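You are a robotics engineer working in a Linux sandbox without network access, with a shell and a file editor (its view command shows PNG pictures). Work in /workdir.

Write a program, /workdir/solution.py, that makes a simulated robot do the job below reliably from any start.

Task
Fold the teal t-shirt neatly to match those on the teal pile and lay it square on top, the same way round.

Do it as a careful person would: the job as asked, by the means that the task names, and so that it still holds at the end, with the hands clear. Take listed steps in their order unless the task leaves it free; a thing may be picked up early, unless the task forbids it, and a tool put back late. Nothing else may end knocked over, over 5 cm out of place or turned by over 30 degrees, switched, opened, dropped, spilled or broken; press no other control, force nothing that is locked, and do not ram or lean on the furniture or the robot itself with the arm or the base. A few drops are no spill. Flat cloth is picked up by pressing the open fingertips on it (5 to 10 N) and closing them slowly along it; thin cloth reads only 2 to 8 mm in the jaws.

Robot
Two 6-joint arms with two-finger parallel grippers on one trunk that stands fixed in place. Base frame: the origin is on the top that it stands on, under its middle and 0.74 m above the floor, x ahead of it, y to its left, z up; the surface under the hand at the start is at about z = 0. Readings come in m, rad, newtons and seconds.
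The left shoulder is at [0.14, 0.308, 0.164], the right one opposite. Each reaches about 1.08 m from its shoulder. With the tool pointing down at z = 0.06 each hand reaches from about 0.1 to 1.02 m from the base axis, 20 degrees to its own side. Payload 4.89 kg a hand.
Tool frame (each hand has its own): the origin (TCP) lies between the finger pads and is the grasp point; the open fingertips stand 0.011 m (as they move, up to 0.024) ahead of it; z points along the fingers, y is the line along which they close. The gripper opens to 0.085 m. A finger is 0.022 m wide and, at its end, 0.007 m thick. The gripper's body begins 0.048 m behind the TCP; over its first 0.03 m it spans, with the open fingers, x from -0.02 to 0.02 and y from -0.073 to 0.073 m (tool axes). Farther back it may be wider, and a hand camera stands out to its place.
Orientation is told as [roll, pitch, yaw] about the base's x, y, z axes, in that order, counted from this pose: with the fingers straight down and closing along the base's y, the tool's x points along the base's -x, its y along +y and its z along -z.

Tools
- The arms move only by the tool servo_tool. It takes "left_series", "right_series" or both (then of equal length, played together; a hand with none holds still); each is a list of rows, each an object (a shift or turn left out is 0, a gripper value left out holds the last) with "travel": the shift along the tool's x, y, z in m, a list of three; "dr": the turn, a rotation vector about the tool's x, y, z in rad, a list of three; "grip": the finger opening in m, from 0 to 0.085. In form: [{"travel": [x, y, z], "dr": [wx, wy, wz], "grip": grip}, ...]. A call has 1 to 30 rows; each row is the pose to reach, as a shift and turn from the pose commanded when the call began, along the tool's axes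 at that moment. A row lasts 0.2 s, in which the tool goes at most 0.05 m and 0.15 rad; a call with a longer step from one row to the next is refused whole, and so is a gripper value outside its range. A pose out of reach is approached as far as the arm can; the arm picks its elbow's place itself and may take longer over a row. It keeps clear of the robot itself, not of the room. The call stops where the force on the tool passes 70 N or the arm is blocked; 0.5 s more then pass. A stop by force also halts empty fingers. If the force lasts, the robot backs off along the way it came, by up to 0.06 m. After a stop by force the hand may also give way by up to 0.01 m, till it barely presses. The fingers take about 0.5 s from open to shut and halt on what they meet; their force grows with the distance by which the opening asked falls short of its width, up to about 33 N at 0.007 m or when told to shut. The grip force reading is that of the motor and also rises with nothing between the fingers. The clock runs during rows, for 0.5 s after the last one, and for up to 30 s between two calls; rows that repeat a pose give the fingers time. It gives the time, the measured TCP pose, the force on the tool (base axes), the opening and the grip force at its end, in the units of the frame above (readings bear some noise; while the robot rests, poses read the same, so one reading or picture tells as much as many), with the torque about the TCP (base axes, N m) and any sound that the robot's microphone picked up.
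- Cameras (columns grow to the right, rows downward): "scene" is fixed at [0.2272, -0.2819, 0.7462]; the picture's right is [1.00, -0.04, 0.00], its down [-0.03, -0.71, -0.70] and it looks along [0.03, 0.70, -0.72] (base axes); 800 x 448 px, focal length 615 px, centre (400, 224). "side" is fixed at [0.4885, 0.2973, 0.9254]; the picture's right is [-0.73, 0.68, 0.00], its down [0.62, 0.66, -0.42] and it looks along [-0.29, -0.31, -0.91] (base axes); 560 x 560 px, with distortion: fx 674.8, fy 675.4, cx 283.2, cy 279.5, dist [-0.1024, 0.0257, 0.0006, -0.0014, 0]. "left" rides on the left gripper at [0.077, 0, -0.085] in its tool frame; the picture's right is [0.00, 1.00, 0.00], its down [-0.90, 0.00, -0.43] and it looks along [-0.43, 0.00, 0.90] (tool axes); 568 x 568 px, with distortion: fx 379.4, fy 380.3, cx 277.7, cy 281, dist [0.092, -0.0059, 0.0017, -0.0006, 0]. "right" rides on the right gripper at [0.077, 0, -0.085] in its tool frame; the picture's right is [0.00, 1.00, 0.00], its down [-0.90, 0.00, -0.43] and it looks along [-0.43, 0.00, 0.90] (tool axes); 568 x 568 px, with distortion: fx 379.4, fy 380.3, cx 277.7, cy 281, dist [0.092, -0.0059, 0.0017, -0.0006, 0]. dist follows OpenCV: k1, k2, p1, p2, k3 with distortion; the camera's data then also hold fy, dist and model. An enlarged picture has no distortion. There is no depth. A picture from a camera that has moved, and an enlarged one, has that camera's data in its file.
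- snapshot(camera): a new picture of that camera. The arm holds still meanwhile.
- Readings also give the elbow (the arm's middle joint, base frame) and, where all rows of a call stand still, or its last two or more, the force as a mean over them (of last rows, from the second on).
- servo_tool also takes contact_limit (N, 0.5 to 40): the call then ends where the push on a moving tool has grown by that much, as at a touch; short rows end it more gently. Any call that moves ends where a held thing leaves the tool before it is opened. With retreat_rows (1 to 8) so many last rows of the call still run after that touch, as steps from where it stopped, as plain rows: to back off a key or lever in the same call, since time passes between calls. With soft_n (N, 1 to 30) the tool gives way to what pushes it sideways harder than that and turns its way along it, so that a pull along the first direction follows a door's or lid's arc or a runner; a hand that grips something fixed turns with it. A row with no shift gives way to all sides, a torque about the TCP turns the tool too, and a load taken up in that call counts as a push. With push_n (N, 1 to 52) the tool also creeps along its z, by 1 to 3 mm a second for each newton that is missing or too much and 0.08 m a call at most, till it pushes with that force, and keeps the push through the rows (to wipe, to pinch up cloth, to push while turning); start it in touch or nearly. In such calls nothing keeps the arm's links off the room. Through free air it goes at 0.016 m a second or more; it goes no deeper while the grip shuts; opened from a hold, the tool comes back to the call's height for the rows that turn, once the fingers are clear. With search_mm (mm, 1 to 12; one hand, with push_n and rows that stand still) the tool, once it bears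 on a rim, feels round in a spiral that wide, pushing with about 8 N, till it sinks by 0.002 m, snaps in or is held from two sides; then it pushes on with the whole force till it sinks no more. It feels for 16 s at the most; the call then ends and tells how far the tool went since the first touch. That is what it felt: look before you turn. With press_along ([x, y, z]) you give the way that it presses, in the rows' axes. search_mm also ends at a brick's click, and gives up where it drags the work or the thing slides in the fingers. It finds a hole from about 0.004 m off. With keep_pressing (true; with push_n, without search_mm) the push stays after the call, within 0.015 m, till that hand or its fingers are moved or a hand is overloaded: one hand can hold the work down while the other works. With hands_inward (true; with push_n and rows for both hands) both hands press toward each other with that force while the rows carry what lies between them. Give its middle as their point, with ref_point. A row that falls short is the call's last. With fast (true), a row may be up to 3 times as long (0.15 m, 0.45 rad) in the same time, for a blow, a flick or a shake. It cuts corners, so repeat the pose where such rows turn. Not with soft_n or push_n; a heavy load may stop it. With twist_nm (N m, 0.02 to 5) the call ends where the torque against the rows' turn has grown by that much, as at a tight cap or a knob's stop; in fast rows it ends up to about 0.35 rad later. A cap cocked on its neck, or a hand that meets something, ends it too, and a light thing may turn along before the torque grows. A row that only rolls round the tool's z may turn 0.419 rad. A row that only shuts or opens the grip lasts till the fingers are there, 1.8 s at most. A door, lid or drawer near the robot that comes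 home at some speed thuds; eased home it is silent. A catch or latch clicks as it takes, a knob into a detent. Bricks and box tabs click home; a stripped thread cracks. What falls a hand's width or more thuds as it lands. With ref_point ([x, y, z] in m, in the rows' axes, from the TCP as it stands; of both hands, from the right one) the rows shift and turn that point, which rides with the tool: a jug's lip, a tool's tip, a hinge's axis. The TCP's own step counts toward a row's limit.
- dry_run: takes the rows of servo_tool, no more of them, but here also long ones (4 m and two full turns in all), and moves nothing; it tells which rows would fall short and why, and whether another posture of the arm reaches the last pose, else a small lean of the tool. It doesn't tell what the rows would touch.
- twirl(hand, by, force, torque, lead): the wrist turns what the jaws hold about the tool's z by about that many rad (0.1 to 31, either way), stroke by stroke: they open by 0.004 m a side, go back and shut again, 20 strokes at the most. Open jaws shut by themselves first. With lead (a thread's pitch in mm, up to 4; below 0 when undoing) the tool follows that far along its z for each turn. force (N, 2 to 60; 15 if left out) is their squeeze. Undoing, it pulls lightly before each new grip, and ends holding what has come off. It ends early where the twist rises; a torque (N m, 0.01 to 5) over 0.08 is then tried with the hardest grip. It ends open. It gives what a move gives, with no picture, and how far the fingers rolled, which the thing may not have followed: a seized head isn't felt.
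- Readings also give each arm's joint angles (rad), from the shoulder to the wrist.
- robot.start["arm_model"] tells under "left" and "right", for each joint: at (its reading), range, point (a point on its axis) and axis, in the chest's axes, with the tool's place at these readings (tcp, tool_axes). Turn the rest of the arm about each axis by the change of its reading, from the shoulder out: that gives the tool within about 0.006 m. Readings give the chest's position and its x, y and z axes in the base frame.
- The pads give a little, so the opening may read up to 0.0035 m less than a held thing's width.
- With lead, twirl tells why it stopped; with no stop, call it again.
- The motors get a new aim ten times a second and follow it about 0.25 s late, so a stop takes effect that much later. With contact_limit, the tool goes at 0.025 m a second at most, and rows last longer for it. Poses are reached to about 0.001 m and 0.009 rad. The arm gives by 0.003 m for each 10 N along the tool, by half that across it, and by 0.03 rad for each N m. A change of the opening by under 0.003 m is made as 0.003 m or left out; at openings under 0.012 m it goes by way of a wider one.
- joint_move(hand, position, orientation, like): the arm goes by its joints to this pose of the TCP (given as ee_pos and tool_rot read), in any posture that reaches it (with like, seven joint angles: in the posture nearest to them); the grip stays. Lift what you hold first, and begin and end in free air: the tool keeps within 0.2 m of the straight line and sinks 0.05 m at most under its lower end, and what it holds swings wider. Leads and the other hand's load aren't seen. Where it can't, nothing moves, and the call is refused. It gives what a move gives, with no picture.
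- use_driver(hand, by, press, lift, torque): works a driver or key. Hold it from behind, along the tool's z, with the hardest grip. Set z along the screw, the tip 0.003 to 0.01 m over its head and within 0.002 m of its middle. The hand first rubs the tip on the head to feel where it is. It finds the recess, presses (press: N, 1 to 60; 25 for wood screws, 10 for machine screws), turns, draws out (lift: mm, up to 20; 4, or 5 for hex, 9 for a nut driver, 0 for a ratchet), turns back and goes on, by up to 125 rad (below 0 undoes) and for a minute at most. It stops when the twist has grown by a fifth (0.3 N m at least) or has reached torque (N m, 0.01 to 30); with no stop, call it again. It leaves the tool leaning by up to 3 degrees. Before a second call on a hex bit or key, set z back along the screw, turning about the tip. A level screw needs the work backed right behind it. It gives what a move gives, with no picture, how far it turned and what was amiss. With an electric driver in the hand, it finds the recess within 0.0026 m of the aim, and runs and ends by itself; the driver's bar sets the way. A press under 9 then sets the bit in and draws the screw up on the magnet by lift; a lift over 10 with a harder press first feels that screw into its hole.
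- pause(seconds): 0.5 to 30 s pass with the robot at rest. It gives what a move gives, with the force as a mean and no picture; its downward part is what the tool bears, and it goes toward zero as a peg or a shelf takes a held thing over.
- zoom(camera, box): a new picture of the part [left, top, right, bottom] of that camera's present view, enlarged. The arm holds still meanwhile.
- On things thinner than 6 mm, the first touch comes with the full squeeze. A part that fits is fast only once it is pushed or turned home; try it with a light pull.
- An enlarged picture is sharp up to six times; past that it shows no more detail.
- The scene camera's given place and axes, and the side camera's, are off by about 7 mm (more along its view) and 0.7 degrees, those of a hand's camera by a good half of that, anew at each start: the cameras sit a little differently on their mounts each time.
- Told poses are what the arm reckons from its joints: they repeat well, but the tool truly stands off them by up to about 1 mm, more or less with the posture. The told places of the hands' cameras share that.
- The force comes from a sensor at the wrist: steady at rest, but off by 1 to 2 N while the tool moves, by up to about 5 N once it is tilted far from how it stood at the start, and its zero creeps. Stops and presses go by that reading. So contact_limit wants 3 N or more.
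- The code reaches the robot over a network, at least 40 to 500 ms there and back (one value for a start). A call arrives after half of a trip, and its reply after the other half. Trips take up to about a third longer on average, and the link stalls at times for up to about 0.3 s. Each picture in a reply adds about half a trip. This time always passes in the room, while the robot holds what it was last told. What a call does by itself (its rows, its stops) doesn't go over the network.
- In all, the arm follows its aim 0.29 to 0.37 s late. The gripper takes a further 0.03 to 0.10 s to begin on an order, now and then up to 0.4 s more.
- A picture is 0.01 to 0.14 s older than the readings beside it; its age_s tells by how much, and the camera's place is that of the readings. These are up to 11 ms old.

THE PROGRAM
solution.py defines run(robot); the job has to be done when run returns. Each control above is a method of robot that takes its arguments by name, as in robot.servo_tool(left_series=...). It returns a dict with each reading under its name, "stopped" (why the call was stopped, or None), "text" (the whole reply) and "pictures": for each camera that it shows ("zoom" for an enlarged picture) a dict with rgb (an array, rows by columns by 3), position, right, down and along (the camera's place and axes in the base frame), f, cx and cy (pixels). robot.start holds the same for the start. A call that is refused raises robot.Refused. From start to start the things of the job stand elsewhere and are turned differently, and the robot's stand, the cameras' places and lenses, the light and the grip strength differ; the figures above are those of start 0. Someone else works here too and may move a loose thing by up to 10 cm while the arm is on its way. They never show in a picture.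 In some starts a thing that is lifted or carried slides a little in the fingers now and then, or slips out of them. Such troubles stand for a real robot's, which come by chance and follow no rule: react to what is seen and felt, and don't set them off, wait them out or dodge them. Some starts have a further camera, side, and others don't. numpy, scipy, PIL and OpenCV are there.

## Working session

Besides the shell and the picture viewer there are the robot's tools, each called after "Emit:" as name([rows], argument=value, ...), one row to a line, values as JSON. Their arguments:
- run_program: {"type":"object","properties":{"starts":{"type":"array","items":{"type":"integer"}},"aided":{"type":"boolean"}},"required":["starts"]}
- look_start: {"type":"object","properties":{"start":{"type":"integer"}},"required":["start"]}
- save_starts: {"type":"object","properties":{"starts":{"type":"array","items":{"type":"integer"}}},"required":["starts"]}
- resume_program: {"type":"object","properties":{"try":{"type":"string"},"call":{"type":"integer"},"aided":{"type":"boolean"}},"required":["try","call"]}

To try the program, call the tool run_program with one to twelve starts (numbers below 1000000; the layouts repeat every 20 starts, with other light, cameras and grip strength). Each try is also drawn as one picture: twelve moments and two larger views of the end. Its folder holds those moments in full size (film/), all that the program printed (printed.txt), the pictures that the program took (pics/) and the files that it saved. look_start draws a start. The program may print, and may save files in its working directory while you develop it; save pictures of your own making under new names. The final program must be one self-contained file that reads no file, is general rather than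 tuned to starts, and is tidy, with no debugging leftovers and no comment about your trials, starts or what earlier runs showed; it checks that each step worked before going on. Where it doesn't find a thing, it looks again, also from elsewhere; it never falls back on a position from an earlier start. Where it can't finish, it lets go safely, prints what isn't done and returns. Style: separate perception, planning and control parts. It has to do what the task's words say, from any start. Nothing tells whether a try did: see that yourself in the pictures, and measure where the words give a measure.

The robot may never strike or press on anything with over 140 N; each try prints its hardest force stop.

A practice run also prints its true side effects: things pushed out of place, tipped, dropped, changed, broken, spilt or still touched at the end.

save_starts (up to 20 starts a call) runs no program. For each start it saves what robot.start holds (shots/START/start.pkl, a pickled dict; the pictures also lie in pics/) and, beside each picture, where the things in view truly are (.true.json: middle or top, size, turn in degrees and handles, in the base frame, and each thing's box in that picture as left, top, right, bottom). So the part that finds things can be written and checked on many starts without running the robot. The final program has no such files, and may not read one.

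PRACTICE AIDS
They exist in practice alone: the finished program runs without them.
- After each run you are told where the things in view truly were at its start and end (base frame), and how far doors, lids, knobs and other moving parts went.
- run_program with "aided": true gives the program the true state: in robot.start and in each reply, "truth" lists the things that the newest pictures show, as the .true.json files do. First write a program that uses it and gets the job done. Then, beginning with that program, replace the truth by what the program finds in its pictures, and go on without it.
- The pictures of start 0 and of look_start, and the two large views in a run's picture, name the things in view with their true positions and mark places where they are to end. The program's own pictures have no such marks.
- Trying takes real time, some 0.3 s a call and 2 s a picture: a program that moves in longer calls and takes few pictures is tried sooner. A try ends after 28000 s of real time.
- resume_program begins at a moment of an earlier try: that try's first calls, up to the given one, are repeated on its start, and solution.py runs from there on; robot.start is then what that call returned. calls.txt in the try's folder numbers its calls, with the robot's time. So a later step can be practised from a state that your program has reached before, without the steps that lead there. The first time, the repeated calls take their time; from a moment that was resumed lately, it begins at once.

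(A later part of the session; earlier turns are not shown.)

```bash
cd /workdir; cat dev/src/moves.py dev/src/job.py dev/common.py dev/exp10.py
```

```text
from motion import *
from shapes import *

LEFT, RIGHT = HANDS
TUNE = dict(sleeve=(0.24, 0.118), c_sleeve=(0.225, 0.108), mode="sleeve", both=False, slant=0.0, r_keep=1.0, r_stroke=0.005, r_u=0.108, r_d=0.04, R=(0.04, 0.0, 8), r_low=0.014, slack=0.0, keep=0.0, lead=0.0, tilts=(0.2, 0.4, 0.6), turn=(0.35, 0.75, 0.1), drag=0.055, brush=0.03, c_brush=0.04, f_brush=0.035,
            arc=0.85, bulge=0.008, corner_in=0.055, corner_u=0.078,
            rows=6, hem_short=0.06, mu=0.6, drift=0.0, tilt=0.0, spread=-0.01, unpleat=1.0, extra=0.0, hem_spread=0.004,
            ahead=0.015, late=0.0, apart=0.002, spy=False, low=0.022, watch=True, bottom=0.12, shift=0.0, top=0.05,
            tip_in=0.022, steady=25, c_lean=0.45, hem_u=0.03, hem_in=0.02, side_in=0.02, c_skew=0.0, lax=1.0, c_lead=0.0,
            A=(0.05, 0.006, 0), B=(0.05, 0.002, 8), C=(0.05, 0.004, 0), CS=(0.05, 0.002, 8), D=(0.04, 0.004, 0), E=(0.04, 0.004, 9), F=(0.073, 0.007, 8))

# anchor: where the inner finger holds the cloth still; angle: heading from there to the outer finger;
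# thick: how high the cloth lies under the inner finger; press: force, or 0 for a light touch
Grasp = namedtuple("Grasp", "anchor angle opening thick press surface", defaults=(0.0,))


def sag(height, length):
    """By how much cloth that is dragged from a height falls short of its flat length."""
    friction = TUNE["mu"]
    if height >= length:
        return length
    lifted = np.sqrt((1 + friction ** 2) * height ** 2 + 2 * friction * height * length) - friction * height
    scale = friction * (length - lifted)
    return lifted - scale * np.arcsinh(lifted / scale)


class Moves(Route):
    """The things that the hands do with cloth, as legs of a route."""

    HOVER = 0.11

    def __init__(self, cell, poses, first=None):
        """first names a hand that goes ahead of the other on ways through free air."""
        super().__init__(cell, poses)
        self.first = first

    def lean(self, hand, toward, amount, yaw=None):
        """Roll that points the fingers toward a heading."""
        return amount * np.sin(toward - (self.at(hand)[YAW] if yaw is None else yaw))

    def travel(self, goals):
        """Through free air."""
        low = [h for h in goals if self.at(h)[Z] < self.HOVER - 0.01 and "at" in goals[h]]
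        if low:
            self.to({h: dict(z=self.HOVER, firm=1) for h in low}, step=0.06)
        for part in ([self.first], HANDS) if self.first in goals and len(goals) > 1 else (HANDS,):
            self.to({h: goals[h] for h in part if h in goals}, step=0.11, turn=0.36, curved=True)
        return self

    def pinch(self, grasps, yaws, idle=None, pitches=None):
        """Sets the fingertips on the cloth; the outer finger sweeps along it to the inner one."""
        press = max(grasp.press for grasp in grasps.values())
        skim = 0.0 if press else 0.0015

        def poses(share, lift):
            goals = {}
            for hand, grasp in grasps.items():
                width = grasp.opening * (1 - share)
                place = grasp.anchor + width / 2 * direction(grasp.angle)
                goals[hand] = dict(at=(*place, grasp.surface + (grasp.thick + skim) / 2 + lift),
                                   roll=self.lean(hand, grasp.angle, (skim - grasp.thick) / max(width, 0.025), yaws[hand]),
                                   yaw=yaws[hand], pitch=pitches[hand] if pitches else 0, grip=width if width > 0.012 else 0, firm=2)
            return goals

        above = poses(0, self.HOVER)
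        if len(grasps) == 2 and np.linalg.norm(grasps[LEFT].anchor - grasps[RIGHT].anchor) < 0.2:
            self.travel({h: {**above[h], "at": np.add(above[h]["at"], (0, side * 0.06, 0.04))} for h, side in zip(HANDS, (1, -1))})
        self.travel({**(idle or {}), **above}).to({}).pause_here(watch=grasps)
        self.to(poses(0, 0.025), rows=2).to(poses(0, 0.02)).to(poses(0, 0.004)).pause_here()
        self.to(poses(0, 0), rows=4 if press else 2)
        for share in np.linspace(0, 1, TUNE["rows"] + 1)[1:]:
            self.to(poses(share, 0))
        self.to(poses(1, 0.0002))
        if press:
            self.pause_here(push_n=press)
        return self.to(poses(1, 0.002)).to(poses(1, 0.012))

    def let_go(self, headings, stroke=0.03):
        """Opens so that each hand's held edge falls toward its heading, and strokes it down."""
        ways = {h: np.r_[direction(away), 0] for h, away in headings.items()}
        self.to({h: dict(at=self.at(h)[:3] + 0.02 * way + (0, 0, 0.003), grip=0.04, load=0,
                         roll=(TUNE["r_keep"] if headings[h] == 0 else 0.3) * self.at(h)[ROLL]) for h, way in ways.items()}, rows=2)
        self.to({h: dict(at=self.at(h)[:3] + 0.003 * way) for h, way in ways.items()})
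        self.to({h: dict(at=self.at(h)[:3] + (stroke * way + (0, 0, 0.004) if headings[h] else TUNE["r_stroke"] * way), roll=0 if headings[h] else self.at(h)[ROLL]) for h, way in ways.items()}, rows=2)
        return self.to({h: dict(z=self.at(h)[Z] + 0.05) for h in ways}, rows=2)

    def drag(self, ends, lengths, way, heights, lag, surface=0.0, leans=(0.0, 0.45), rows=11, drift=0.0, slack=0.0):
        """Lowers hanging cloth along a heading. Laid flat, it would have the hands at ends; it touches
        down lag short of that and drift to the right. heights gives each hand's first and last height."""
        for share in np.linspace(0, 1, rows + 1)[1:]:
            goals, aside = {}, drift * max(1 - share / 0.4, 0) * direction(way - np.pi / 2)
            for hand, (top, bottom) in heights.items():
                z = bottom + (top - bottom) * (1 - share) ** 1.3
                short = sag(z, lengths[hand]) + lag * (1 - share)
                closer = slack * (hand == LEFT) * min(2 - 2 * share, 1) * direction(way - np.pi / 2)
                goals[hand] = dict(at=(*(ends[hand] - short * direction(way) + aside + closer), surface + z),
                                   roll=self.lean(hand, way, np.interp(share, (0, 1), leans)), load=z * (share < 0.5))
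            self.to(goals, step=0.07)
        return self

    def fold(self, ends, toward, height, rows, lean):
        """Swings held edges over to their ends; toward is the heading from there to the crease."""
        starts = {h: self.at(h)[:3].copy() for h in ends}
        for angle in np.linspace(0, np.pi, rows + 1)[1:]:
            share, goals = (1 - np.cos(angle)) / 2, {}
            for hand, end in ends.items():
                span = np.r_[end, height] - starts[hand]
                arch = TUNE["arc"] * max(np.linalg.norm(span[:2]) / 2 - 0.01, 0) * np.sin(angle)
                goals[hand] = dict(at=starts[hand] + share * span + (0, 0, arch),
                                   roll=self.lean(hand, toward, lean * angle / np.pi))
            self.to(goals, step=0.07)
        return self
from planner import *

HEAP, HALF, STRIP, PACKET = range(4)


class Job:
    """Looks, decides what the shirt needs next, and has it done."""

    STEPS = 24
    EDGE_HEIGHTS = (0.005, 0.005, 0.007, 0.012)

    def __init__(self, robot):
        self.robot, self.driver = robot, Driver(robot)
        wall = min(filter(None, (table_edges(View(robot.start["pictures"][h]))[0] for h in HANDS)), default=0.6)
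        self.planner = Planner(Cell(robot.start, wall), self.driver.poses, self.driver.can_follow)
        self.region = np.array([[0.14, -0.1], [0.14, 0.5], [0.58, -0.1], [0.58, 0.5]])
        self.stage, self.offsets = HEAP, None

    # Moving

    def holds(self, hand):
        return self.driver.poses[hand][GRIP] == 0 and self.driver.opening(hand) > 0.0008

    def perform(self, plan, blob=None):
        """Plays a plan. Before a pinch the cloth must still lie as in blob; shut fingers must hold some."""
        for piece in plan.pieces:
            trouble = self.driver.play(piece.poses, **piece.options)
            if trouble:
                raise Setback(trouble)
            for hand in HANDS:
                if piece.poses[hand][-1, GRIP] == 0 and not piece.options and not self.holds(hand):
                    raise Setback(f"the {hand} hand holds nothing")
            for hand in piece.watch if blob and TUNE["watch"] else ():
                if abs(self.driver.poses[hand][PITCH]) > 0.75:
                    continue
                change = mismatch(blob, self.view(hand, "near"), self.driver.poses[hand][:2])
                note("mismatch", hand, change)
                if change > 0.5:
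                    raise Setback("the shirt has moved")
            for hand in HANDS if piece.lifted else ():
                self.view(hand, "lifted")
            note("piece")

    def pull_taut(self):
        """Moves the left hand away from the right one till the cloth pulls; returns their distance."""
        poses = {h: np.repeat(self.driver.poses[h][None], 24, 0) for h in HANDS}
        poses[LEFT][:, Y] += np.linspace(0.005, 0.12, 24)
        self.driver.play(poses, contact_limit=3.0)
        for hand in HANDS:
            self.driver.poses[hand][GRIP] = 0
        return np.linalg.norm(np.subtract(*(tcp_to_tips(self.driver.poses[h])[:3] for h in HANDS)))

    def let_go(self):
        """Frees both hands, laying down first whatever hangs from them."""
        high = [h for h in HANDS if self.holds(h) and self.driver.poses[h][Z] > 0.12]
        if high:
            self.stage = HEAP
            self.perform(self.planner.put_down(high[0]))
        elif any(self.driver.poses[h][GRIP] < 0.03 for h in HANDS):
            self.perform(self.planner.open_hands())

    # Looking

    def view(self, hand, tag):
        self.robot.tag = tag
        return View(self.robot.snapshot(camera=hand)["pictures"][hand], self.offsets[hand])

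    def calibrate(self):
        """Finds how the hand cameras sit from a few views of the table."""
        shots = [(hand, self.robot.start["pictures"][hand]) for hand in HANDS]
        self.robot.tag = "cal"
        for yaw, height in ((0.9, 0.3), (0, 0.55), (-0.9, 0.36)):
            self.perform(self.planner.glance(yaw, height))
            shots += [(hand, self.robot.snapshot(camera=hand)["pictures"][hand]) for hand in HANDS]
        self.offsets = camera_offsets(shots, self.planner.wall)
        note("offsets", self.offsets[LEFT] * 1000, self.offsets[RIGHT] * 1000)

    def pile_region(self):
        pile = self.planner.pile
        return pile.world(rectangle(FOLDED, 0.04)) if pile else np.array([[0.1, -0.55], [0.1, 0], [0.55, -0.55], [0.55, 0]])

    def locate_pile(self):
        """Finds the pile anew. Where the shirt hides a part of it, its last place is kept."""
        found = [find_folded(blob) for blob in teal_blobs(self.view(RIGHT, "pile"), 0.035) if blob.cut_off < 0.01]
        found = [pile for pile in found if pile and pile.score > 0.8]
        if found:
            self.planner.pile = max(found, key=lambda pile: pile.score)
            note("pile", self.planner.pile.origin, np.degrees(wrap(self.planner.pile.angle + np.pi / 2)), self.planner.pile.score)
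        return bool(found)

    def shirt_in(self, hand, tag):
        blobs = teal_blobs(self.view(hand, tag), self.EDGE_HEIGHTS[self.stage], self.planner.pile.world(rectangle(FOLDED, 0.015)))
        return blobs[0] if blobs else None

    def survey(self):
        """Looks from above till the pile is known and the whole shirt is in view."""
        blob = None
        for shift in ((0, 0), (0, 0), (0, -0.2), (0, 0.2), (0.15, 0), (-0.1, 0)):
            wanted = self.pile_region() + (shift if self.planner.pile is None else (0, 0))
            self.perform(self.planner.look(self.region + (shift if blob is None else (0, 0)), wanted))
            self.locate_pile()
            blob = self.planner.pile and self.shirt_in(LEFT, f"shirt{self.stage}")
            if blob:
                self.region = blob.surroundings(0.03 if blob.cut_off < 0.01 else 0.1)
                if blob.cut_off < 0.01:
                    return blob
        if not blob:
            raise Setback("the shirt is not to be seen" if self.planner.pile else "the pile is not to be seen")
        return blob

    # Steps

    def pick_tip(self, blob):
        """A sleeve's tip if one shows, else the tip that lies most freely on the table."""
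        shirt, side = find_sleeve(blob)
        if shirt.score > 0.8:
            return shirt.world(np.multiply(TIP, (side, 1))), shirt.angle + side * 1.3
        self.perform(self.planner.look(self.region, self.pile_region(), (0, 0.25 if blob.centre[Y] < 0.3 else -0.2)))
        tips = flat_tips(blob, self.shirt_in(LEFT, "aside") or blob)
        if not tips:
            raise Setback("the shirt shows no corner")
        return tips[0]

    def unfold(self, blob):
        """Opens the heap out between a sleeve and the opposite hem corner, and folds its first side."""
        self.perform(self.planner.hang(*self.pick_tip(blob)), blob)
        for yaw in (*TUNE["turn"][1:], None):
            tail = self.shirt_in(LEFT, "tail")
            if not tail or not tail.tips():
                raise Setback("no corner trails on the table")
            x = self.driver.poses[RIGHT][X]
            tip = max(tail.tips(), key=lambda t: t[0][Y] - 0.3 * abs(t[0][X] - x))
            note("tail", *tip, np.array(corner_marks(tail, *tip)))
            if yaw is None or corner_lies_open(tail, *tip):
                break
            self.perform(self.planner.hang_again(yaw))
        self.perform(self.planner.take_tail(*tip))
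        span = self.pull_taut()
        note("taut", span)
        if not 0.44 < span < 0.62:
            raise Setback("the hands do not hold opposite corners")
        self.perform(self.planner.lay_diagonal())
        blob = self.shirt_in(RIGHT, "diag")
        shirt, side = find_sleeve(blob) if blob else (None, 0)
        note("sleeve", shirt.origin, shirt.angle, shirt.score, side)
        if shirt is None or shirt.score < 0.75:
            self.perform(self.planner.put_down(LEFT))
            raise Setback("no sleeve lies open")
        if side < 0:
            raise Setback("the sleeve is in the wrong hand")
        self.fold_first_side(blob, shirt, None, side, shirt)

    def fold_first_side(self, blob, by_sleeve, by_hem, side, by_collar):
        if TUNE["mode"] == "sleeve":
            self.perform(self.planner.lay_and_fold_side(by_sleeve, by_hem, side), blob)
        else:
            self.perform(self.planner.lay_by_crease(by_collar, by_hem, side), blob)
        self.stage = HALF
        self.region = self.planner.layout().world([(-0.12, -0.03), (-0.12, 0.51), (0.2, 0.51), (0.3, 0.11)])

    def advance(self, blob):
        """Does the next step for the shirt as it lies; True once it is on the pile."""
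        box, size = bounding_box(blob, np.pi / 2)
        face_down = not blob.shows_print()
        note("box", self.stage, box.origin, box.angle, box.score, size, face_down)
        if self.stage >= PACKET and face_down and is_packet(box, size, TUNE["lax"]):
            box, width = centred(blob, box, size)
            note("packet", box.origin, box.angle, width)
            self.perform(self.planner.lay_on_pile(box, size, collar_edge(blob, box, TUNE["corner_u"])), blob)
            return True
        if self.stage >= STRIP and face_down and is_strip(box, size, TUNE["lax"]):
            box, width = centred(blob, box, size)
            note("strip", box.origin, box.angle, width, *hem_corners(blob, box, size))
            self.stage, self.region = PACKET, box.world(rectangle(FOLDED, 0.03) + (0, (FOLDED[1] - size[1]) / 2))
            self.perform(self.planner.fold_hem(box, size, hem_corners(blob, box, size)), blob)
            return False
        shirt = max((OpenSide(blob, side) for side in (1, -1)), key=lambda s: s.found + s.whole.score + 0.2 * (s.side > 0 and face_down))
        note("side", shirt.side, shirt.found, np.array([shirt.whole.score, shirt.collar.score, shirt.sleeve.score, shirt.hem.score, shirt.span]))
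        if shirt.found:
            crease = far_crease(blob, shirt, TUNE["lax"]) if self.stage >= HALF and face_down and shirt.side > 0 else None
            if crease:
                self.stage, self.region = STRIP, crease.world(rectangle((FOLDED[0], LENGTH), 0.03) + (FOLDED[0] / 2, LENGTH / 2))
                self.perform(self.planner.fold_near_side(shirt, crease), blob)
            else:
                self.fold_first_side(blob, shirt.sleeve, shirt.hem, shirt.side, shirt.collar)
            return False
        self.stage = HEAP
        self.unfold(blob)
        return False

    def inspect(self):
        self.perform(self.planner.look(self.region, self.pile_region()))
        self.view(RIGHT, "piled")
        return True

    def work(self):
        for _ in range(self.STEPS):
            try:
                if self.offsets is None:
                    self.calibrate()
                if self.advance(self.survey()) and self.inspect():
                    return True
            except Setback as trouble:
                note("SETBACK", trouble)
                print("Starting this step over:", trouble)
                self.let_go()
        return False
"""dev scaffolding: logging notes, resumed jobs"""
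import sys,time,traceback,pickle,os
sys.path[:0]=['/workdir/dev','/workdir/dev/src']
import job,moves,planner,numpy as np
from job import *
from spy import Spy,log
from dbg import explain
BASE=dict(moves.TUNE); J=[None]; SET=[0]
class Abort(Exception): pass
def note(*w):
    if w[0]=='plan':
        _,name,plan,choice,cell=w
        if name!='look' or plan.margin<0.015: log('  plan',name,'cost %.0f margin %.3f'%(plan.cost,plan.margin),[c if not isinstance(c,(float,np.floating)) else round(float(c),3) for c in choice if not isinstance(c,dict)],'cpu %.1f'%time.process_time())
        if name=='lay' and len(choice)==4 and isinstance(choice[1],tuple):
            log('   pitches',*[h[0]+str([round(float(p),1) for p,_ in __import__('itertools').groupby(plan.poses[h][plan.poses[h][:,GRIP]<0.074][6:,PITCH].round(1))]).replace(' ','') for h in HANDS])
            if moves.TUNE.get('why'): explain(cell,plan,0.02,log)
        if plan.margin<0.003: explain(cell,plan,0.003,log)
    elif w[0]=='piece':
        if moves.TUNE['spy']:
            for h in HANDS: J[0].view(h,'spy'+h[0])
    else: log('  #',*w)
    if w[0]=='SETBACK':
        SET[0]+=1
        if SET[0]>moves.TUNE.get('setbacks',2): raise Abort('too many setbacks')
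    if J[0].robot.t>moves.TUNE.get('tmax',210): raise Abort('out of time')
job.note=planner.note=note
def begin(robot,var,resumed=False):
    s=Spy(robot); v=var(s.k) if callable(var) else var.get(s.k,{}); moves.TUNE.update(BASE); moves.TUNE.update(v); SET[0]=0; log('start',s.k,v,time.strftime('%H:%M:%S'))
    if resumed:
        st=pickle.load(open(f'/workdir/shots/{s.k%20}/start.pkl','rb')); s.start={**st,**{a:b for a,b in robot.start.items() if a!='pictures'}}
    j=J[0]=job.Job(s)
    if getattr(robot,'fake',None) is True: robot.job=j; moves.TUNE.update(setbacks=0,watch=False)
    log('wall',j.planner.wall); return j,s
def guarded(j,f):
    try: log('DONE',f())
    except (job.Setback,Abort) as e:
        log('ABORT',e); print('abort',e)
        for h in job.HANDS: j.view(h,'fail')
    except Exception: log(traceback.format_exc()); print('crash')
from common import *
S=lambda **k:{'mode':'sleeve',**k}
C=lambda **k:{'mode':'crease','spread':-0.004,**k}
V={1:[C(),C(),C(both=True)],
   2:[C(spread=0.002),C(both=True,spread=0.002),C(spread=0.002)],
   3:[C(R=(0.05,0.0,8),r_u=0.11),C(spread=-0.01),C()],
   5:[C(spread=-0.01),C(both=True),C(spread=-0.01)],
   7:[C(r_d=0.034),C(r_d=0.034),C(r_d=0.05)],
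   8:[C(R=(0.03,0.0,8)),C(R=(0.03,0.0,8),both=True),C(R=(0.03,0.0,8))],
   10:[C(r_d=0.05),C(r_stroke=0.015),C(r_stroke=0.015)],
   15:[C(R=(0.04,0.0,12),r_low=0.02),C(r_low=0.02),C(both=True,r_low=0.02)],
   16:[C(R=(0.04,0.0,5),r_stroke=0.015),C(tilt=-0.02),C(tilt=0.02)],
   0:[S(slant=0.1,spread=-0.004),S(slant=0.2,spread=-0.004),S(slant=0.15,spread=-0.004,c_lead=0.01)],
   9:[S(slant=0.2,spread=-0.004),S(slant=0.1,spread=-0.004),S(slant=0.15,spread=-0.01)],
   12:[S(slant=0.15,spread=-0.004,c_lead=0.01),S(slant=0.15,spread=0.0),S(slant=0.1,spread=-0.004)]}
def run(robot):
    base={'setbacks':0,'tmax':225,'lax':1.6}
    j,s=begin(robot,lambda k:base)
    n=[0]; first=j.fold_first_side; adv=j.advance; unf=j.unfold; u=[0]
    def fold(*a):
        if n[0]>2: raise Abort('enough lays')
        v=V[s.k%20][n[0]]; moves.TUNE.update(BASE); moves.TUNE.update({**base,**v}); log('VARIANT',n[0],v); n[0]+=1
        if getattr(robot,'fake',None) is True: moves.TUNE['watch']=False
        first(*a)
    def unfold(blob):
        u[0]+=1
        if n[0] or u[0]>2: raise Abort('no second unfolding')
        unf(blob)
    def advance(blob):
        if j.stage==HALF and n[0]<3:
            shirt=OpenSide(blob,1); note('side',shirt.found,np.array([shirt.whole.score,shirt.collar.score,shirt.sleeve.score,shirt.hem.score,shirt.span]))
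            far_crease(blob,shirt,1)
            if shirt.found:
                fold(blob,shirt.sleeve,shirt.hem,1,shirt.collar); return False
        return adv(blob)
    j.fold_first_side=fold; j.advance=advance; j.unfold=unfold
    guarded(j,j.work)
```

```bash
cd /workdir; cat dev/src/planner.py
```

```text
from moves import *


class Setback(Exception):
    """A step cannot be done, or did not go as planned."""


def note(*words):
    pass


class Planner:
    """Turns what was seen into plans that begin where the hands are."""

    CAMERA = np.array([0.077, 0.0, -0.096])
    CAMERA_AXES = np.array([[0.0, 1.0, 0.0], [-0.903, 0.0, -0.43], [-0.43, 0.0, 0.903]]).T
    LEFT_PARKS = [dict(at=(0.36, 0.62, 0.40), yaw=-1.3, pitch=-0.8), dict(at=(0.5, 0.47, 0.55), yaw=0, pitch=-0.5),
                  dict(at=(0.0, 0.85, 0.45), yaw=1.8, pitch=-0.3)]

    def __init__(self, cell, poses, can_follow):
        self.cell, self.poses, self.can_follow, self.wall, self.pile = cell, poses, can_follow, cell.wall, None

    def choose(self, build, *choices, enough=0.0, first=None):
        """The cheapest plan over all combinations of choices; one that costs less than enough ends the search."""
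        def attempt(choice, ahead):
            return self.cell.plan(build(Moves(self.cell, self.poses, ahead), *choice)), choice

        def workable(plan, choice):
            note("plan", build.__name__, plan, choice, self.cell)
            return plan.margin > 0.02 or self.can_follow(plan)

        options = []
        for choice in itertools.product(*choices):
            options.append(attempt(choice, first))
            if options[-1][0].cost < enough and workable(*options[-1]):
                return options[-1][0]
        best = min(options, key=lambda option: option[0].cost)[1]
        options += [attempt(best, h) for h in HANDS if h != first]
        options = sorted((option for option in options if option[0].margin > -0.012), key=lambda option: option[0].cost)
        for plan, choice in options[:8]:
            if plan.cost >= enough and workable(plan, choice):
                return plan
        if not options or options[0][0].margin < 0:
            raise Setback("the arms have no room")
        return options[0][0]

    def yaws(self, grasps, turns):
        """For each grasp, one of the two yaws that make it."""
        return {h: self.cell.yaw_choices(h, grasp.anchor, grasp.angle)[turn] for (h, grasp), turn in zip(grasps.items(), turns)}

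    # Where things go

    def free_from(self, x):
        """The least y at which cloth that lies beyond an x stays clear of the pile."""
        outline = self.pile.world(traced([*rectangle(FOLDED, 0.03), -FOLDED / 2 - 0.03]))
        return outline[outline[:, X] > x, Y].max(initial=-0.3)

    def beside_pile(self, shirt, outline, margin):
        """Moves a placement to the left till an outline is clear of the pile."""
        while (np.abs(self.pile.local(shirt.world(traced(outline)))) < FOLDED / 2 + margin).all(1).any():
            shirt = Placement(shirt.origin + (0, 0.005), shirt.angle)
        return shirt

    def layout(self):
        """Where the shirt is to lie face down: its collar to the right and one crease near the wall."""
        return self.beside_pile(Placement((min(self.wall - 0.065, 0.62) - FOLDED[0] / 2, -0.12), np.pi / 2), HALF_SHIRT, 0.02)

    def diagonal(self):
        """Where the right hand is to lay its sleeve down when the shirt is doubled along a diagonal."""
        sleeve = np.array([min(self.wall - 0.05, 0.64), -0.2])
        shirt = Placement(sleeve + (-0.222, 0.114), 0.77)
        outline = np.vstack([mirrored(SLEEVE[:2]), COLLAR, SLEEVE])
        return sleeve + self.beside_pile(shirt, outline, 0.015).origin - shirt.origin

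    # Looking

    def viewpoint(self, hand, region, other=None, yaws=(0, -0.35, 0.35, -0.7, 0.7), shift=(0, 0), lowest=0.51):
        """Goal from which a hand's camera best sees places on the table; other is the other hand's goal."""
        middle = np.r_[(region.min(0) + region.max(0)) / 2, 0]
        grid = np.array(list(itertools.product(np.arange(-3, 4) * 0.04, np.arange(lowest, 0.72, 0.05),
                                               np.arange(-3, 7) * 0.1, yaws)))
        back, height, pitch, yaw = grid.T
        cameras = middle + np.c_[shift[X] - back, np.full_like(back, shift[Y]), height]
        axes = tool_axes(np.c_[0 * yaw, pitch, yaw])
        tips = np.c_[cameras - axes @ self.CAMERA, 0 * yaw, pitch, yaw, np.full_like(yaw, OPEN)]
        local = (np.c_[region, np.zeros(len(region))] - cameras[:, None]) @ (axes @ self.CAMERA_AXES)
        across, down = local[..., 0] / local[..., 2], local[..., 1] / local[..., 2]
        beyond = np.max([np.abs(across) - 0.66, -0.66 - down, down - 0.1, 0 * down], axis=(0, 2))
        room, ends = self.cell.margins(hand, tips_to_tcp(tips), np.zeros(len(tips)))
        if other is not None:
            others = self.cell.arms[HANDS[hand == LEFT]].solve(tips_to_tcp(np.array([other])))[2]
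            room = np.minimum(room, np.minimum(self.cell.between(ends, others), self.cell.between(others, ends)))
        cost = 30 * beyond + 6 * (back / height) ** 2 + 2 * height + 0.3 * yaw ** 2 + 300 * np.maximum(0.03 - room, 0)
        best = tips[cost.argmin()]
        return dict(at=best, firm=60, load=0)

    def look(self, shirt_region, pile_region, shift=(0, 0)):
        """The left camera goes over the shirt, the right one over the pile."""
        left = self.viewpoint(LEFT, shirt_region, shift=shift)
        goals = {LEFT: left, RIGHT: self.viewpoint(RIGHT, pile_region, left["at"])}

        def look(moves):
            return moves.travel(goals).to({})

        return self.choose(look)

    def peek(self, shift):
        place = self.pile.world((shift[1], -shift[0])) if shift[1] == 0 else self.pile.origin + shift
        place[X] = min(place[X], self.wall - 0.16)
        yaw = heading(place - self.pile.origin)

        def look(moves, z, pitch):
            moves.surcharge = 100 * z
            return moves.travel({RIGHT: dict(at=(*place, z), yaw=yaw, pitch=pitch, firm=60), LEFT: {**self.LEFT_PARKS[1], "firm": 1}}).to({})

        return self.choose(look, (0.12, 0.2), (0.6, 0.4))

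    def glance(self, yaw, height):
        """Both cameras look at the table ahead of them, turned by a yaw."""
        regions = [(self.wall - 0.2, y) + rectangle((0.1, 0.1)) for y in (0.2, -0.2)]
        left = self.viewpoint(LEFT, regions[0], yaws=(yaw,), lowest=height)
        goals = {LEFT: left, RIGHT: self.viewpoint(RIGHT, regions[1], left["at"], yaws=(yaw,), lowest=height)}

        def look(moves):
            return moves.travel(goals).to({})

        return self.choose(look)

    # Unfolding

    def trail(self, moves, y, yaw):
        """The right hand hangs the shirt at a y and trails its lowest corner onto the table."""
        x = min(self.wall - 0.2, 0.46)
        moves.to({RIGHT: dict(at=(x, y - 0.1, 0.45), yaw=(moves.at(RIGHT)[YAW] + yaw) / 2, pitch=-0.3),
                  LEFT: dict(at=(0.40, 0.66, 0.42), yaw=0, pitch=-0.2, firm=1)}, step=0.09, curved=True)
        moves.to({RIGHT: dict(at=(x, y, 0.62), yaw=yaw, pitch=-0.7)}, step=0.06).to({}, rows=2)
        moves.to({RIGHT: dict(at=(x, y - 0.12, 0.50))}, rows=4)
        view = self.viewpoint(LEFT, (x, y - 0.05) + rectangle((0.22, 0.3)), yaws=(-0.4,), lowest=0.41)
        return moves.to({RIGHT: dict(at=(x, y - 0.38, 0.36), pitch=-0.4), LEFT: view}, rows=7, step=0.08).to({})

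    def hang(self, tip, angle, surface=0.0):
        """The right hand picks the shirt up by a tip that points along a heading, and trails it."""
        across = angle + np.pi / 2
        grasp = Grasp(tip - TUNE["tip_in"] * direction(angle) - 0.025 * direction(across), across, *TUNE["A"], surface)

        def hang(moves, y, yaw, park):
            moves.surcharge = 60 * (0.3 - y) + 2 * abs(yaw - 1.5)
            moves.pinch({RIGHT: grasp}, {RIGHT: yaw}, {LEFT: {**park, "roll": 0, "firm": 1}}).pause_here()
            moves.to({RIGHT: dict(at=(*(moves.at(RIGHT)[:2] + (0.44, 0.1)) / 2, 0.2))}, step=0.07)
            return self.trail(moves, y, TUNE["turn"][0])

        return self.choose(hang, (0.28, 0.2, 0.12), self.cell.yaw_choices(RIGHT, tip, across), self.LEFT_PARKS, first=LEFT)

    def hang_again(self, yaw):
        def again(moves, y):
            moves.surcharge = 60 * (0.3 - y)
            return self.trail(moves, y, yaw)

        return self.choose(again, (0.28, 0.2, 0.12))

    def take_tail(self, tip, angle):
        """The left hand takes the trailing corner, and both hands hold the shirt up, still slack."""
        grasp, held = Grasp(tip - 0.03 * direction(angle), angle, *TUNE["B"]), tcp_to_tips(self.poses[RIGHT])
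        span = np.clip(np.hypot(np.linalg.norm(grasp.anchor - held[:2]), held[Z]), 0.3, 0.5)
        note("span", span)
        x, y = self.diagonal()

        def take(moves, yaw):
            moves.surcharge = 5 * abs(yaw - angle + np.pi / 2 + 0.5)
            moves.pinch({LEFT: grasp}, {LEFT: yaw}).to({LEFT: dict(z=0.12)}, step=0.06)
            return moves.to({LEFT: dict(at=(x - 0.25, y + span, 0.4), yaw=yaw + wrap(np.pi / 2 - angle), pitch=0),
                             RIGHT: dict(at=(x - 0.25, y, 0.4), pitch=-0.4, yaw=0.7)}, step=0.06)

        return self.choose(take, self.cell.yaw_choices(LEFT, tip, angle))

    def lay_diagonal(self):
        """Lays the taut shirt out, doubled along the line between the hands; the right one lets go and looks."""
        x, y = self.diagonal()

        def lay(moves):
            moves.to({h: dict(at=(x - 0.35, moves.at(h)[Y], 0.34), load=0.3) for h in HANDS}, rows=4).to({})
            moves.to({h: dict(at=(x, moves.at(h)[Y], 0.02), pitch=-0.2, load=0) for h in HANDS}, rows=10)
            moves.let_go({RIGHT: -np.pi / 2})
            region = np.array([(x, y), (x - 0.3, y + 0.08), (x - 0.38, y + 0.35), (x - 0.1, y + 0.45)])
            return moves.travel({RIGHT: self.viewpoint(RIGHT, region, moves.at(LEFT))}).to({})

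        return self.choose(lay)

    def put_down(self, hand):
        """One hand lays what it holds on the free part of the table, the held part to the left."""
        x, other = min(self.wall - 0.2, 0.46), HANDS[hand == LEFT]
        y = max(self.free_from(x - 0.12) + 0.08, 0.0)

        def down(moves, yaw, park):
            moves.to({other: dict(grip=OPEN, load=0)}, rows=2).travel({other: {**park, "roll": 0, "firm": 1}})
            moves.to({hand: dict(z=max(moves.at(hand)[Z], 0.3), roll=0, load=0, firm=1)}, step=0.06)
            moves.to({hand: dict(at=(x, y, 0.52), yaw=yaw, pitch=-0.4)}, step=0.06, curved=True).to({}, rows=2)
            moves.to({hand: dict(at=(x, y + 0.12, 0.16))}, step=0.06)
            moves.to({hand: dict(at=(x, y + 0.3, 0.016), pitch=0)}, rows=5)
            return moves.let_go({hand: np.pi / 2})

        parks = self.LEFT_PARKS if hand == RIGHT else [dict(at=(0.35, -0.45, 0.45), yaw=0, pitch=0)]
        return self.choose(down, (0.35, 0.0, 0.8), parks)

    def open_hands(self):
        def release(moves):
            moves.to({h: dict(grip=0.05) for h in HANDS}, rows=3)
            return moves.to({h: dict(z=max(moves.at(h)[Z], Moves.HOVER), roll=0) for h in HANDS})

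        return self.choose(release)

    # Folding

    def lay_and_fold_side(self, by_sleeve, by_hem, side):
        """Hangs the shirt by one side, lays it toward the wall and folds that side over.
        by_hem is None where the left hand already holds the hem corner."""
        sleeve, hem = np.array(TUNE["c_sleeve"]), np.array(HEM) - ((0.03, 0.02) if by_hem else (0.021, 0.021))
        anchors = {LEFT: hem, RIGHT: sleeve}
        shirts = {h: shirt for h, shirt in zip(HANDS, (by_hem, by_sleeve)) if shirt}
        outward = {LEFT: np.pi / 2, **{h: shirt.angle + side * np.pi / 2 for h, shirt in shirts.items()}}
        goal = self.layout()
        ends = {h: goal.world(anchors[h] * (-1, 1)) for h in HANDS}
        ends[LEFT][Y] += TUNE["spread"]
        ends[RIGHT][X] += TUNE["c_lead"] + TUNE["lead"]
        lengths = {LEFT: hem[0] + HALF_WIDTH, RIGHT: sleeve[0] + TIP[0] + TUNE["lead"]}
        slant = TUNE["slant"]
        rise, top = (ends[RIGHT] - ends[LEFT]) @ direction(slant), lengths[RIGHT] + TUNE["top"]
        heights = {LEFT: (top - rise + TUNE["tilt"], 0.195 - rise), RIGHT: (top, 0.195)}
        crease = goal.origin[X] + TUNE["shift"] + FOLDED[0] / 2
        facing = np.pi if side > 0 else 0.0

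        def lay(moves, skew, lag, *turns):
            moves.surcharge = 300 * (TUNE["drag"] - lag) + 30 * skew
            grasps = {h: Grasp(shirt.world(anchors[h] * (side, 1)), outward[h] + (h == RIGHT) * side * (skew + TUNE["c_skew"]), *TUNE["CS" if h == RIGHT else "C"]) for h, shirt in shirts.items()}
            grasps = {h: g._replace(press=0, thick=0.004) if by_hem else g for h, g in grasps.items()}
            moves.pinch(grasps, self.yaws(grasps, turns), {LEFT: dict(roll=moves.lean(LEFT, -np.pi / 2, 0.4))})
            yaws = {h: moves.at(h)[YAW] + wrap(facing + slant - outward[h]) for h in HANDS}
            starts = {h: np.r_[ends[h] - (lengths[h] + lag) * direction(slant), heights[h][0]] for h in HANDS}
            moves.to({h: dict(z=0.08, pitch=0) for h in HANDS}, rows=2).pause_here()
            moves.to({h: dict(at=(0.38, starts[h][Y], starts[h][Z] - 0.1), yaw=yaws[h], roll=0) for h in HANDS}, step=0.07, turn=0.2)
            moves.to({h: dict(at=(0.34, *starts[h][1:] + (0, 0.02)), load=lengths[h]) for h in HANDS}, rows=3)
            moves.to({h: dict(at=starts[h] + (0.02, 0, 0.01)) for h in HANDS}, step=0.04)
            moves.to({h: dict(at=starts[h]) for h in HANDS}, rows=2).pause_here()
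            moves.drag(ends, lengths, slant, heights, lag, leans=(0, TUNE["c_lean"]), drift=TUNE["drift"], slack=TUNE["slack"])
            flaps = {h: anchors[h][0] - FOLDED[0] / 2 - TUNE["bulge"] for h in HANDS}
            for share, arch in ((0.5, 0.9), (0.85, 0.55), (1, 0)):
                moves.to({h: dict(at=(crease - share * flaps[h] + TUNE["keep"] * (h == RIGHT), ends[h][Y], 0.012 + arch * flaps[h])) for h in HANDS}, rows=2, step=0.06)
            return moves.to({}).pause_here().let_go(dict.fromkeys(HANDS, np.pi), TUNE["c_brush"])

        return self.choose(lay, (0, 0.5), (TUNE["drag"], 0.035, 0.015, 0.0), *[(0, 1)] * len(shirts), enough=30)

    def lay_by_crease(self, by_shoulder, by_hem, side):
        """Hangs the shirt by the shoulder, at the crease to be, and by the hem corner, and lays it toward the wall.
        by_hem is None where the left hand already holds the hem corner."""
        anchors = {RIGHT: np.array([TUNE["r_u"] - TUNE["R"][0] / 2, TUNE["r_d"]]),
                   LEFT: np.array(HEM) - ((0.03, 0.02) if by_hem else (0.021, 0.021))}
        both = TUNE["both"] and by_hem is not None
        if both:
            anchors[LEFT] = np.array([anchors[RIGHT][0], LENGTH - 0.014])
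        shirts = {h: shirt for h, shirt in zip(HANDS, (by_hem, by_shoulder)) if shirt}
        outward = {LEFT: np.pi / 2, **{h: shirt.angle + side * np.pi / 2 for h, shirt in shirts.items()}}
        goal = self.layout()
        ends = {h: goal.world(anchors[h] * (-1, 1)) for h in HANDS}
        ends[LEFT][Y] += TUNE["spread"]
        lengths = {LEFT: anchors[LEFT][0] + HALF_WIDTH, RIGHT: anchors[RIGHT][0] + TIP[0]}
        rise, top = anchors[LEFT][0] - anchors[RIGHT][0], lengths[RIGHT] + TUNE["top"]
        heights = {LEFT: (top + rise + TUNE["tilt"], 0.04 + rise), RIGHT: (top, 0.04)}
        crease = goal.origin[X] + FOLDED[0] / 2
        facing = np.pi if side > 0 else 0.0

        def lay(moves, lag, lean, *turns):
            moves.surcharge = 300 * (TUNE["drag"] - lag) + 40 * lean
            grasps = {h: Grasp(shirt.world(anchors[h] * (side, 1)), outward[h], *TUNE["R" if h == RIGHT or both else "C"]) for h, shirt in shirts.items()}
            yaws = self.yaws(grasps, turns)
            if LEFT in grasps and not both:
                moves.pinch({LEFT: grasps.pop(LEFT)}, yaws)
            moves.pinch(grasps, yaws, {LEFT: dict(roll=moves.lean(LEFT, -np.pi / 2, 0.4))} if by_hem is None else None)
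            yaws = {h: moves.at(h)[YAW] + wrap(facing - outward[h]) for h in HANDS}
            starts = {h: np.r_[ends[h] - (lengths[h] + lag, 0), heights[h][0]] for h in HANDS}
            starts[LEFT][X] = starts[RIGHT][X] + 0.02
            moves.to({h: dict(z=0.08, pitch=0) for h in HANDS}, rows=2).pause_here()
            moves.to({h: dict(at=(0.38, starts[h][Y], starts[h][Z] - 0.1), yaw=yaws[h], roll=0) for h in HANDS}, step=0.07, turn=0.2)
            moves.to({h: dict(at=(0.34, *starts[h][1:] + (0, 0.02)), load=lengths[h]) for h in HANDS}, rows=3)
            moves.to({h: dict(at=starts[h] + (0.02, 0, 0.01)) for h in HANDS}, step=0.04)
            moves.to({h: dict(at=starts[h]) for h in HANDS}, rows=2).pause_here()
            moves.drag(ends, lengths, 0.0, heights, lag, leans=(0, lean))
            flap = anchors[LEFT][0] - FOLDED[0] / 2 - TUNE["bulge"]
            for share, arch in ((0.5, 0.9), (0.85, 0.55), (1, 0)):
                down = {h: dict(at=(*ends[h] - (0.006, 0), TUNE["r_low"])) for h in HANDS}
                if not both:
                    down[LEFT] = dict(at=(crease - share * flap, ends[LEFT][Y], 0.012 + arch * flap), roll=moves.lean(LEFT, 0, 0.45))
                moves.to(down, rows=2 - both, step=0.06)
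            return moves.to({}).pause_here().let_go({LEFT: 0 if both else np.pi, RIGHT: 0}, TUNE["c_brush"])

        return self.choose(lay, (TUNE["drag"], 0.035, 0.015), (0.1, 0.3), *[(0, 1)] * len(shirts), enough=30)

    def fold_near_side(self, shirt, crease):
        """Pulls the open side straight and folds it over, parallel to the far crease."""
        sleeve, hem = np.array(TUNE["sleeve"]), np.array(HEM) - (TUNE["side_in"], 0.02)
        anchors = {LEFT: shirt.hem.world(hem), RIGHT: shirt.sleeve.world(sleeve)}
        collar = crease.local(shirt.collar.origin)
        width = 0.8 * FOLDED[0] + 0.4 * collar[0]
        straight = {h: crease.local(anchors[h]) for h in HANDS}
        flat = np.array([collar[0], straight[LEFT][1] - hem[1]]) + sleeve
        straight[RIGHT] += TUNE["unpleat"] * (flat - straight[RIGHT]) - (0, TUNE["extra"])
        note("unpleat", flat - crease.local(anchors[RIGHT]), "width", width)
        ends = {h: crease.world((2 * width - straight[h][0] + TUNE["bulge"], straight[h][1])) for h in HANDS}
        outward = crease.angle + np.pi / 2
        grasps = {h: Grasp(anchors[h], outward, *TUNE["D"]) for h in HANDS}

        def fold(moves, lean, *turns):
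            moves.surcharge = 50 * (0.45 - lean)
            moves.pinch(grasps, self.yaws(grasps, turns))
            moves.to({h: dict(at=(*crease.world(straight[h]), 0.02)) for h in HANDS}, step=0.015)
            return moves.fold(ends, outward, 0.014, 7, lean).to({}).pause_here().let_go(dict.fromkeys(HANDS, outward + np.pi))

        return self.choose(fold, (0.45, 0.25, 0.1), (0, 1), (0, 1))

    def fold_hem(self, box, size, corners):
        """Folds the hem up to just short of the collar; corners are the hem's, in the box's axes."""
        anchors = [corner - (np.sign(corner[0]) * TUNE["hem_u"], TUNE["hem_in"]) for corner in corners]
        crease = (np.mean(anchors, 0)[1] + TUNE["hem_short"] + TUNE["hem_in"] - 0.03 - size[1] / 2) / 2

        def fold(moves, skew, lean, order, *turns):
            moves.surcharge = 50 * (0.45 - lean) + 40 * skew
            places = dict(zip(HANDS, anchors[::order]))
            grasps = {h: Grasp(box.world(places[h]), box.angle + (h == RIGHT) * skew * np.sign(places[h][0]), *TUNE["E"]) for h in HANDS}
            moves.pinch(grasps, self.yaws(grasps, turns))
            ends = {h: box.world((places[h][0] + np.sign(places[h][0]) * TUNE["hem_spread"], 2 * crease - places[h][1])) for h in HANDS}
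            return moves.fold(ends, box.angle, 0.022, 12, lean).to({}).pause_here().let_go(dict.fromkeys(HANDS, box.angle + np.pi))

        return self.choose(fold, (0, 0.4, 0.8), (0.45, 0.2), (1, -1), (0, 1), (0, 1), enough=35)

    def lay_on_pile(self, box, size, edge, face_up=False, surface=0.0):
        """Takes the packet by its collar end, which lies edge from its middle, and lays it face up on the pile."""
        pile, outward, forward = self.pile, box.angle + np.pi, wrap(self.pile.angle + np.pi)
        flip = 1 if face_up else -1
        turn = wrap((forward if face_up else pile.angle) - outward)
        length = size[1] / 2 + edge - TUNE["corner_in"]
        top = length + 0.015

        def lay(moves, late, leans, turn_right, tilt):
            moves.surcharge = 4000 * late + 40 * abs(leans[0] - leans[1]) + 30 * tilt + 30 * (1 - turn_right)
            moves.steadiness = TUNE["steady"]
            anchors = {h: np.array([side * flip * TUNE["corner_u"], TUNE["corner_in"] - edge]) for h, side in zip(HANDS, (-1, 1))}
            grasps = {h: Grasp(box.world(anchors[h]), outward, *TUNE["F"], surface) for h in HANDS}
            yaws = self.yaws(grasps, (1, turn_right))
            across = heading(grasps[RIGHT].anchor - grasps[LEFT].anchor)
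            moves.pinch(grasps, yaws, pitches={h: (0.4 * (h == RIGHT) - tilt) * np.cos(across - yaws[h]) for h in HANDS})
            apart = {h: anchors[h] + (np.sign(anchors[h][0]) * TUNE["apart"], 0) for h in HANDS}
            for z in np.array([0.25, 0.5, 0.75, 1.0]) * (top + 0.02):
                moves.to({h: dict(at=(*box.world(apart[h] + (0, 0.8 * sag(z, length))), surface + z), roll=0) for h in HANDS}, rows=2)
            moves.pause_here(lifted=True)
            ends = {h: pile.world(apart[h] * (flip, 1) - (0, TUNE["ahead"])) for h in HANDS}
            first = np.mean([moves.at(h)[:2] for h in HANDS], 0)
            last = np.mean([ends[h] for h in HANDS], 0) - (length - late) * direction(forward)
            bend = (first + last) / 2 + (0.1, 0)
            for share in np.linspace(0, 1, 15)[1:]:
                eased = (1 - np.cos(np.pi * share)) / 2
                middle = (1 - eased) ** 2 * first + 2 * eased * (1 - eased) * bend + eased ** 2 * last
                turned = turn * min(1.25 * eased, 1)
                frame = Placement(middle, box.angle + turned)
                moves.to({h: dict(at=(*frame.world((apart[h][0], 0)), PILE_HEIGHT + top + 0.02 * np.sin(np.pi * share)),
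                                  yaw=yaws[h] + turned, load=length,
                                  roll=moves.lean(h, pile.angle - turn + turned, leans[0] * eased, yaws[h] + turned)) for h in HANDS}, step=0.08)
            moves.to({}).pause_here()
            moves.drag(ends, dict.fromkeys(HANDS, length), forward, dict.fromkeys(HANDS, (top, TUNE["low"])), -late,
                       PILE_HEIGHT, -np.array(leans), 9)
            return moves.to({}).pause_here().let_go(dict.fromkeys(HANDS, forward + 1e-9), TUNE["f_brush"])

        return self.choose(lay, TUNE["late"] + np.array([0, 0.012, 0.025]), [(0.4, 0.45), (0.6, 0.45), (0.4, 0.15)], (1, 0), TUNE["tilts"], enough=33)
```

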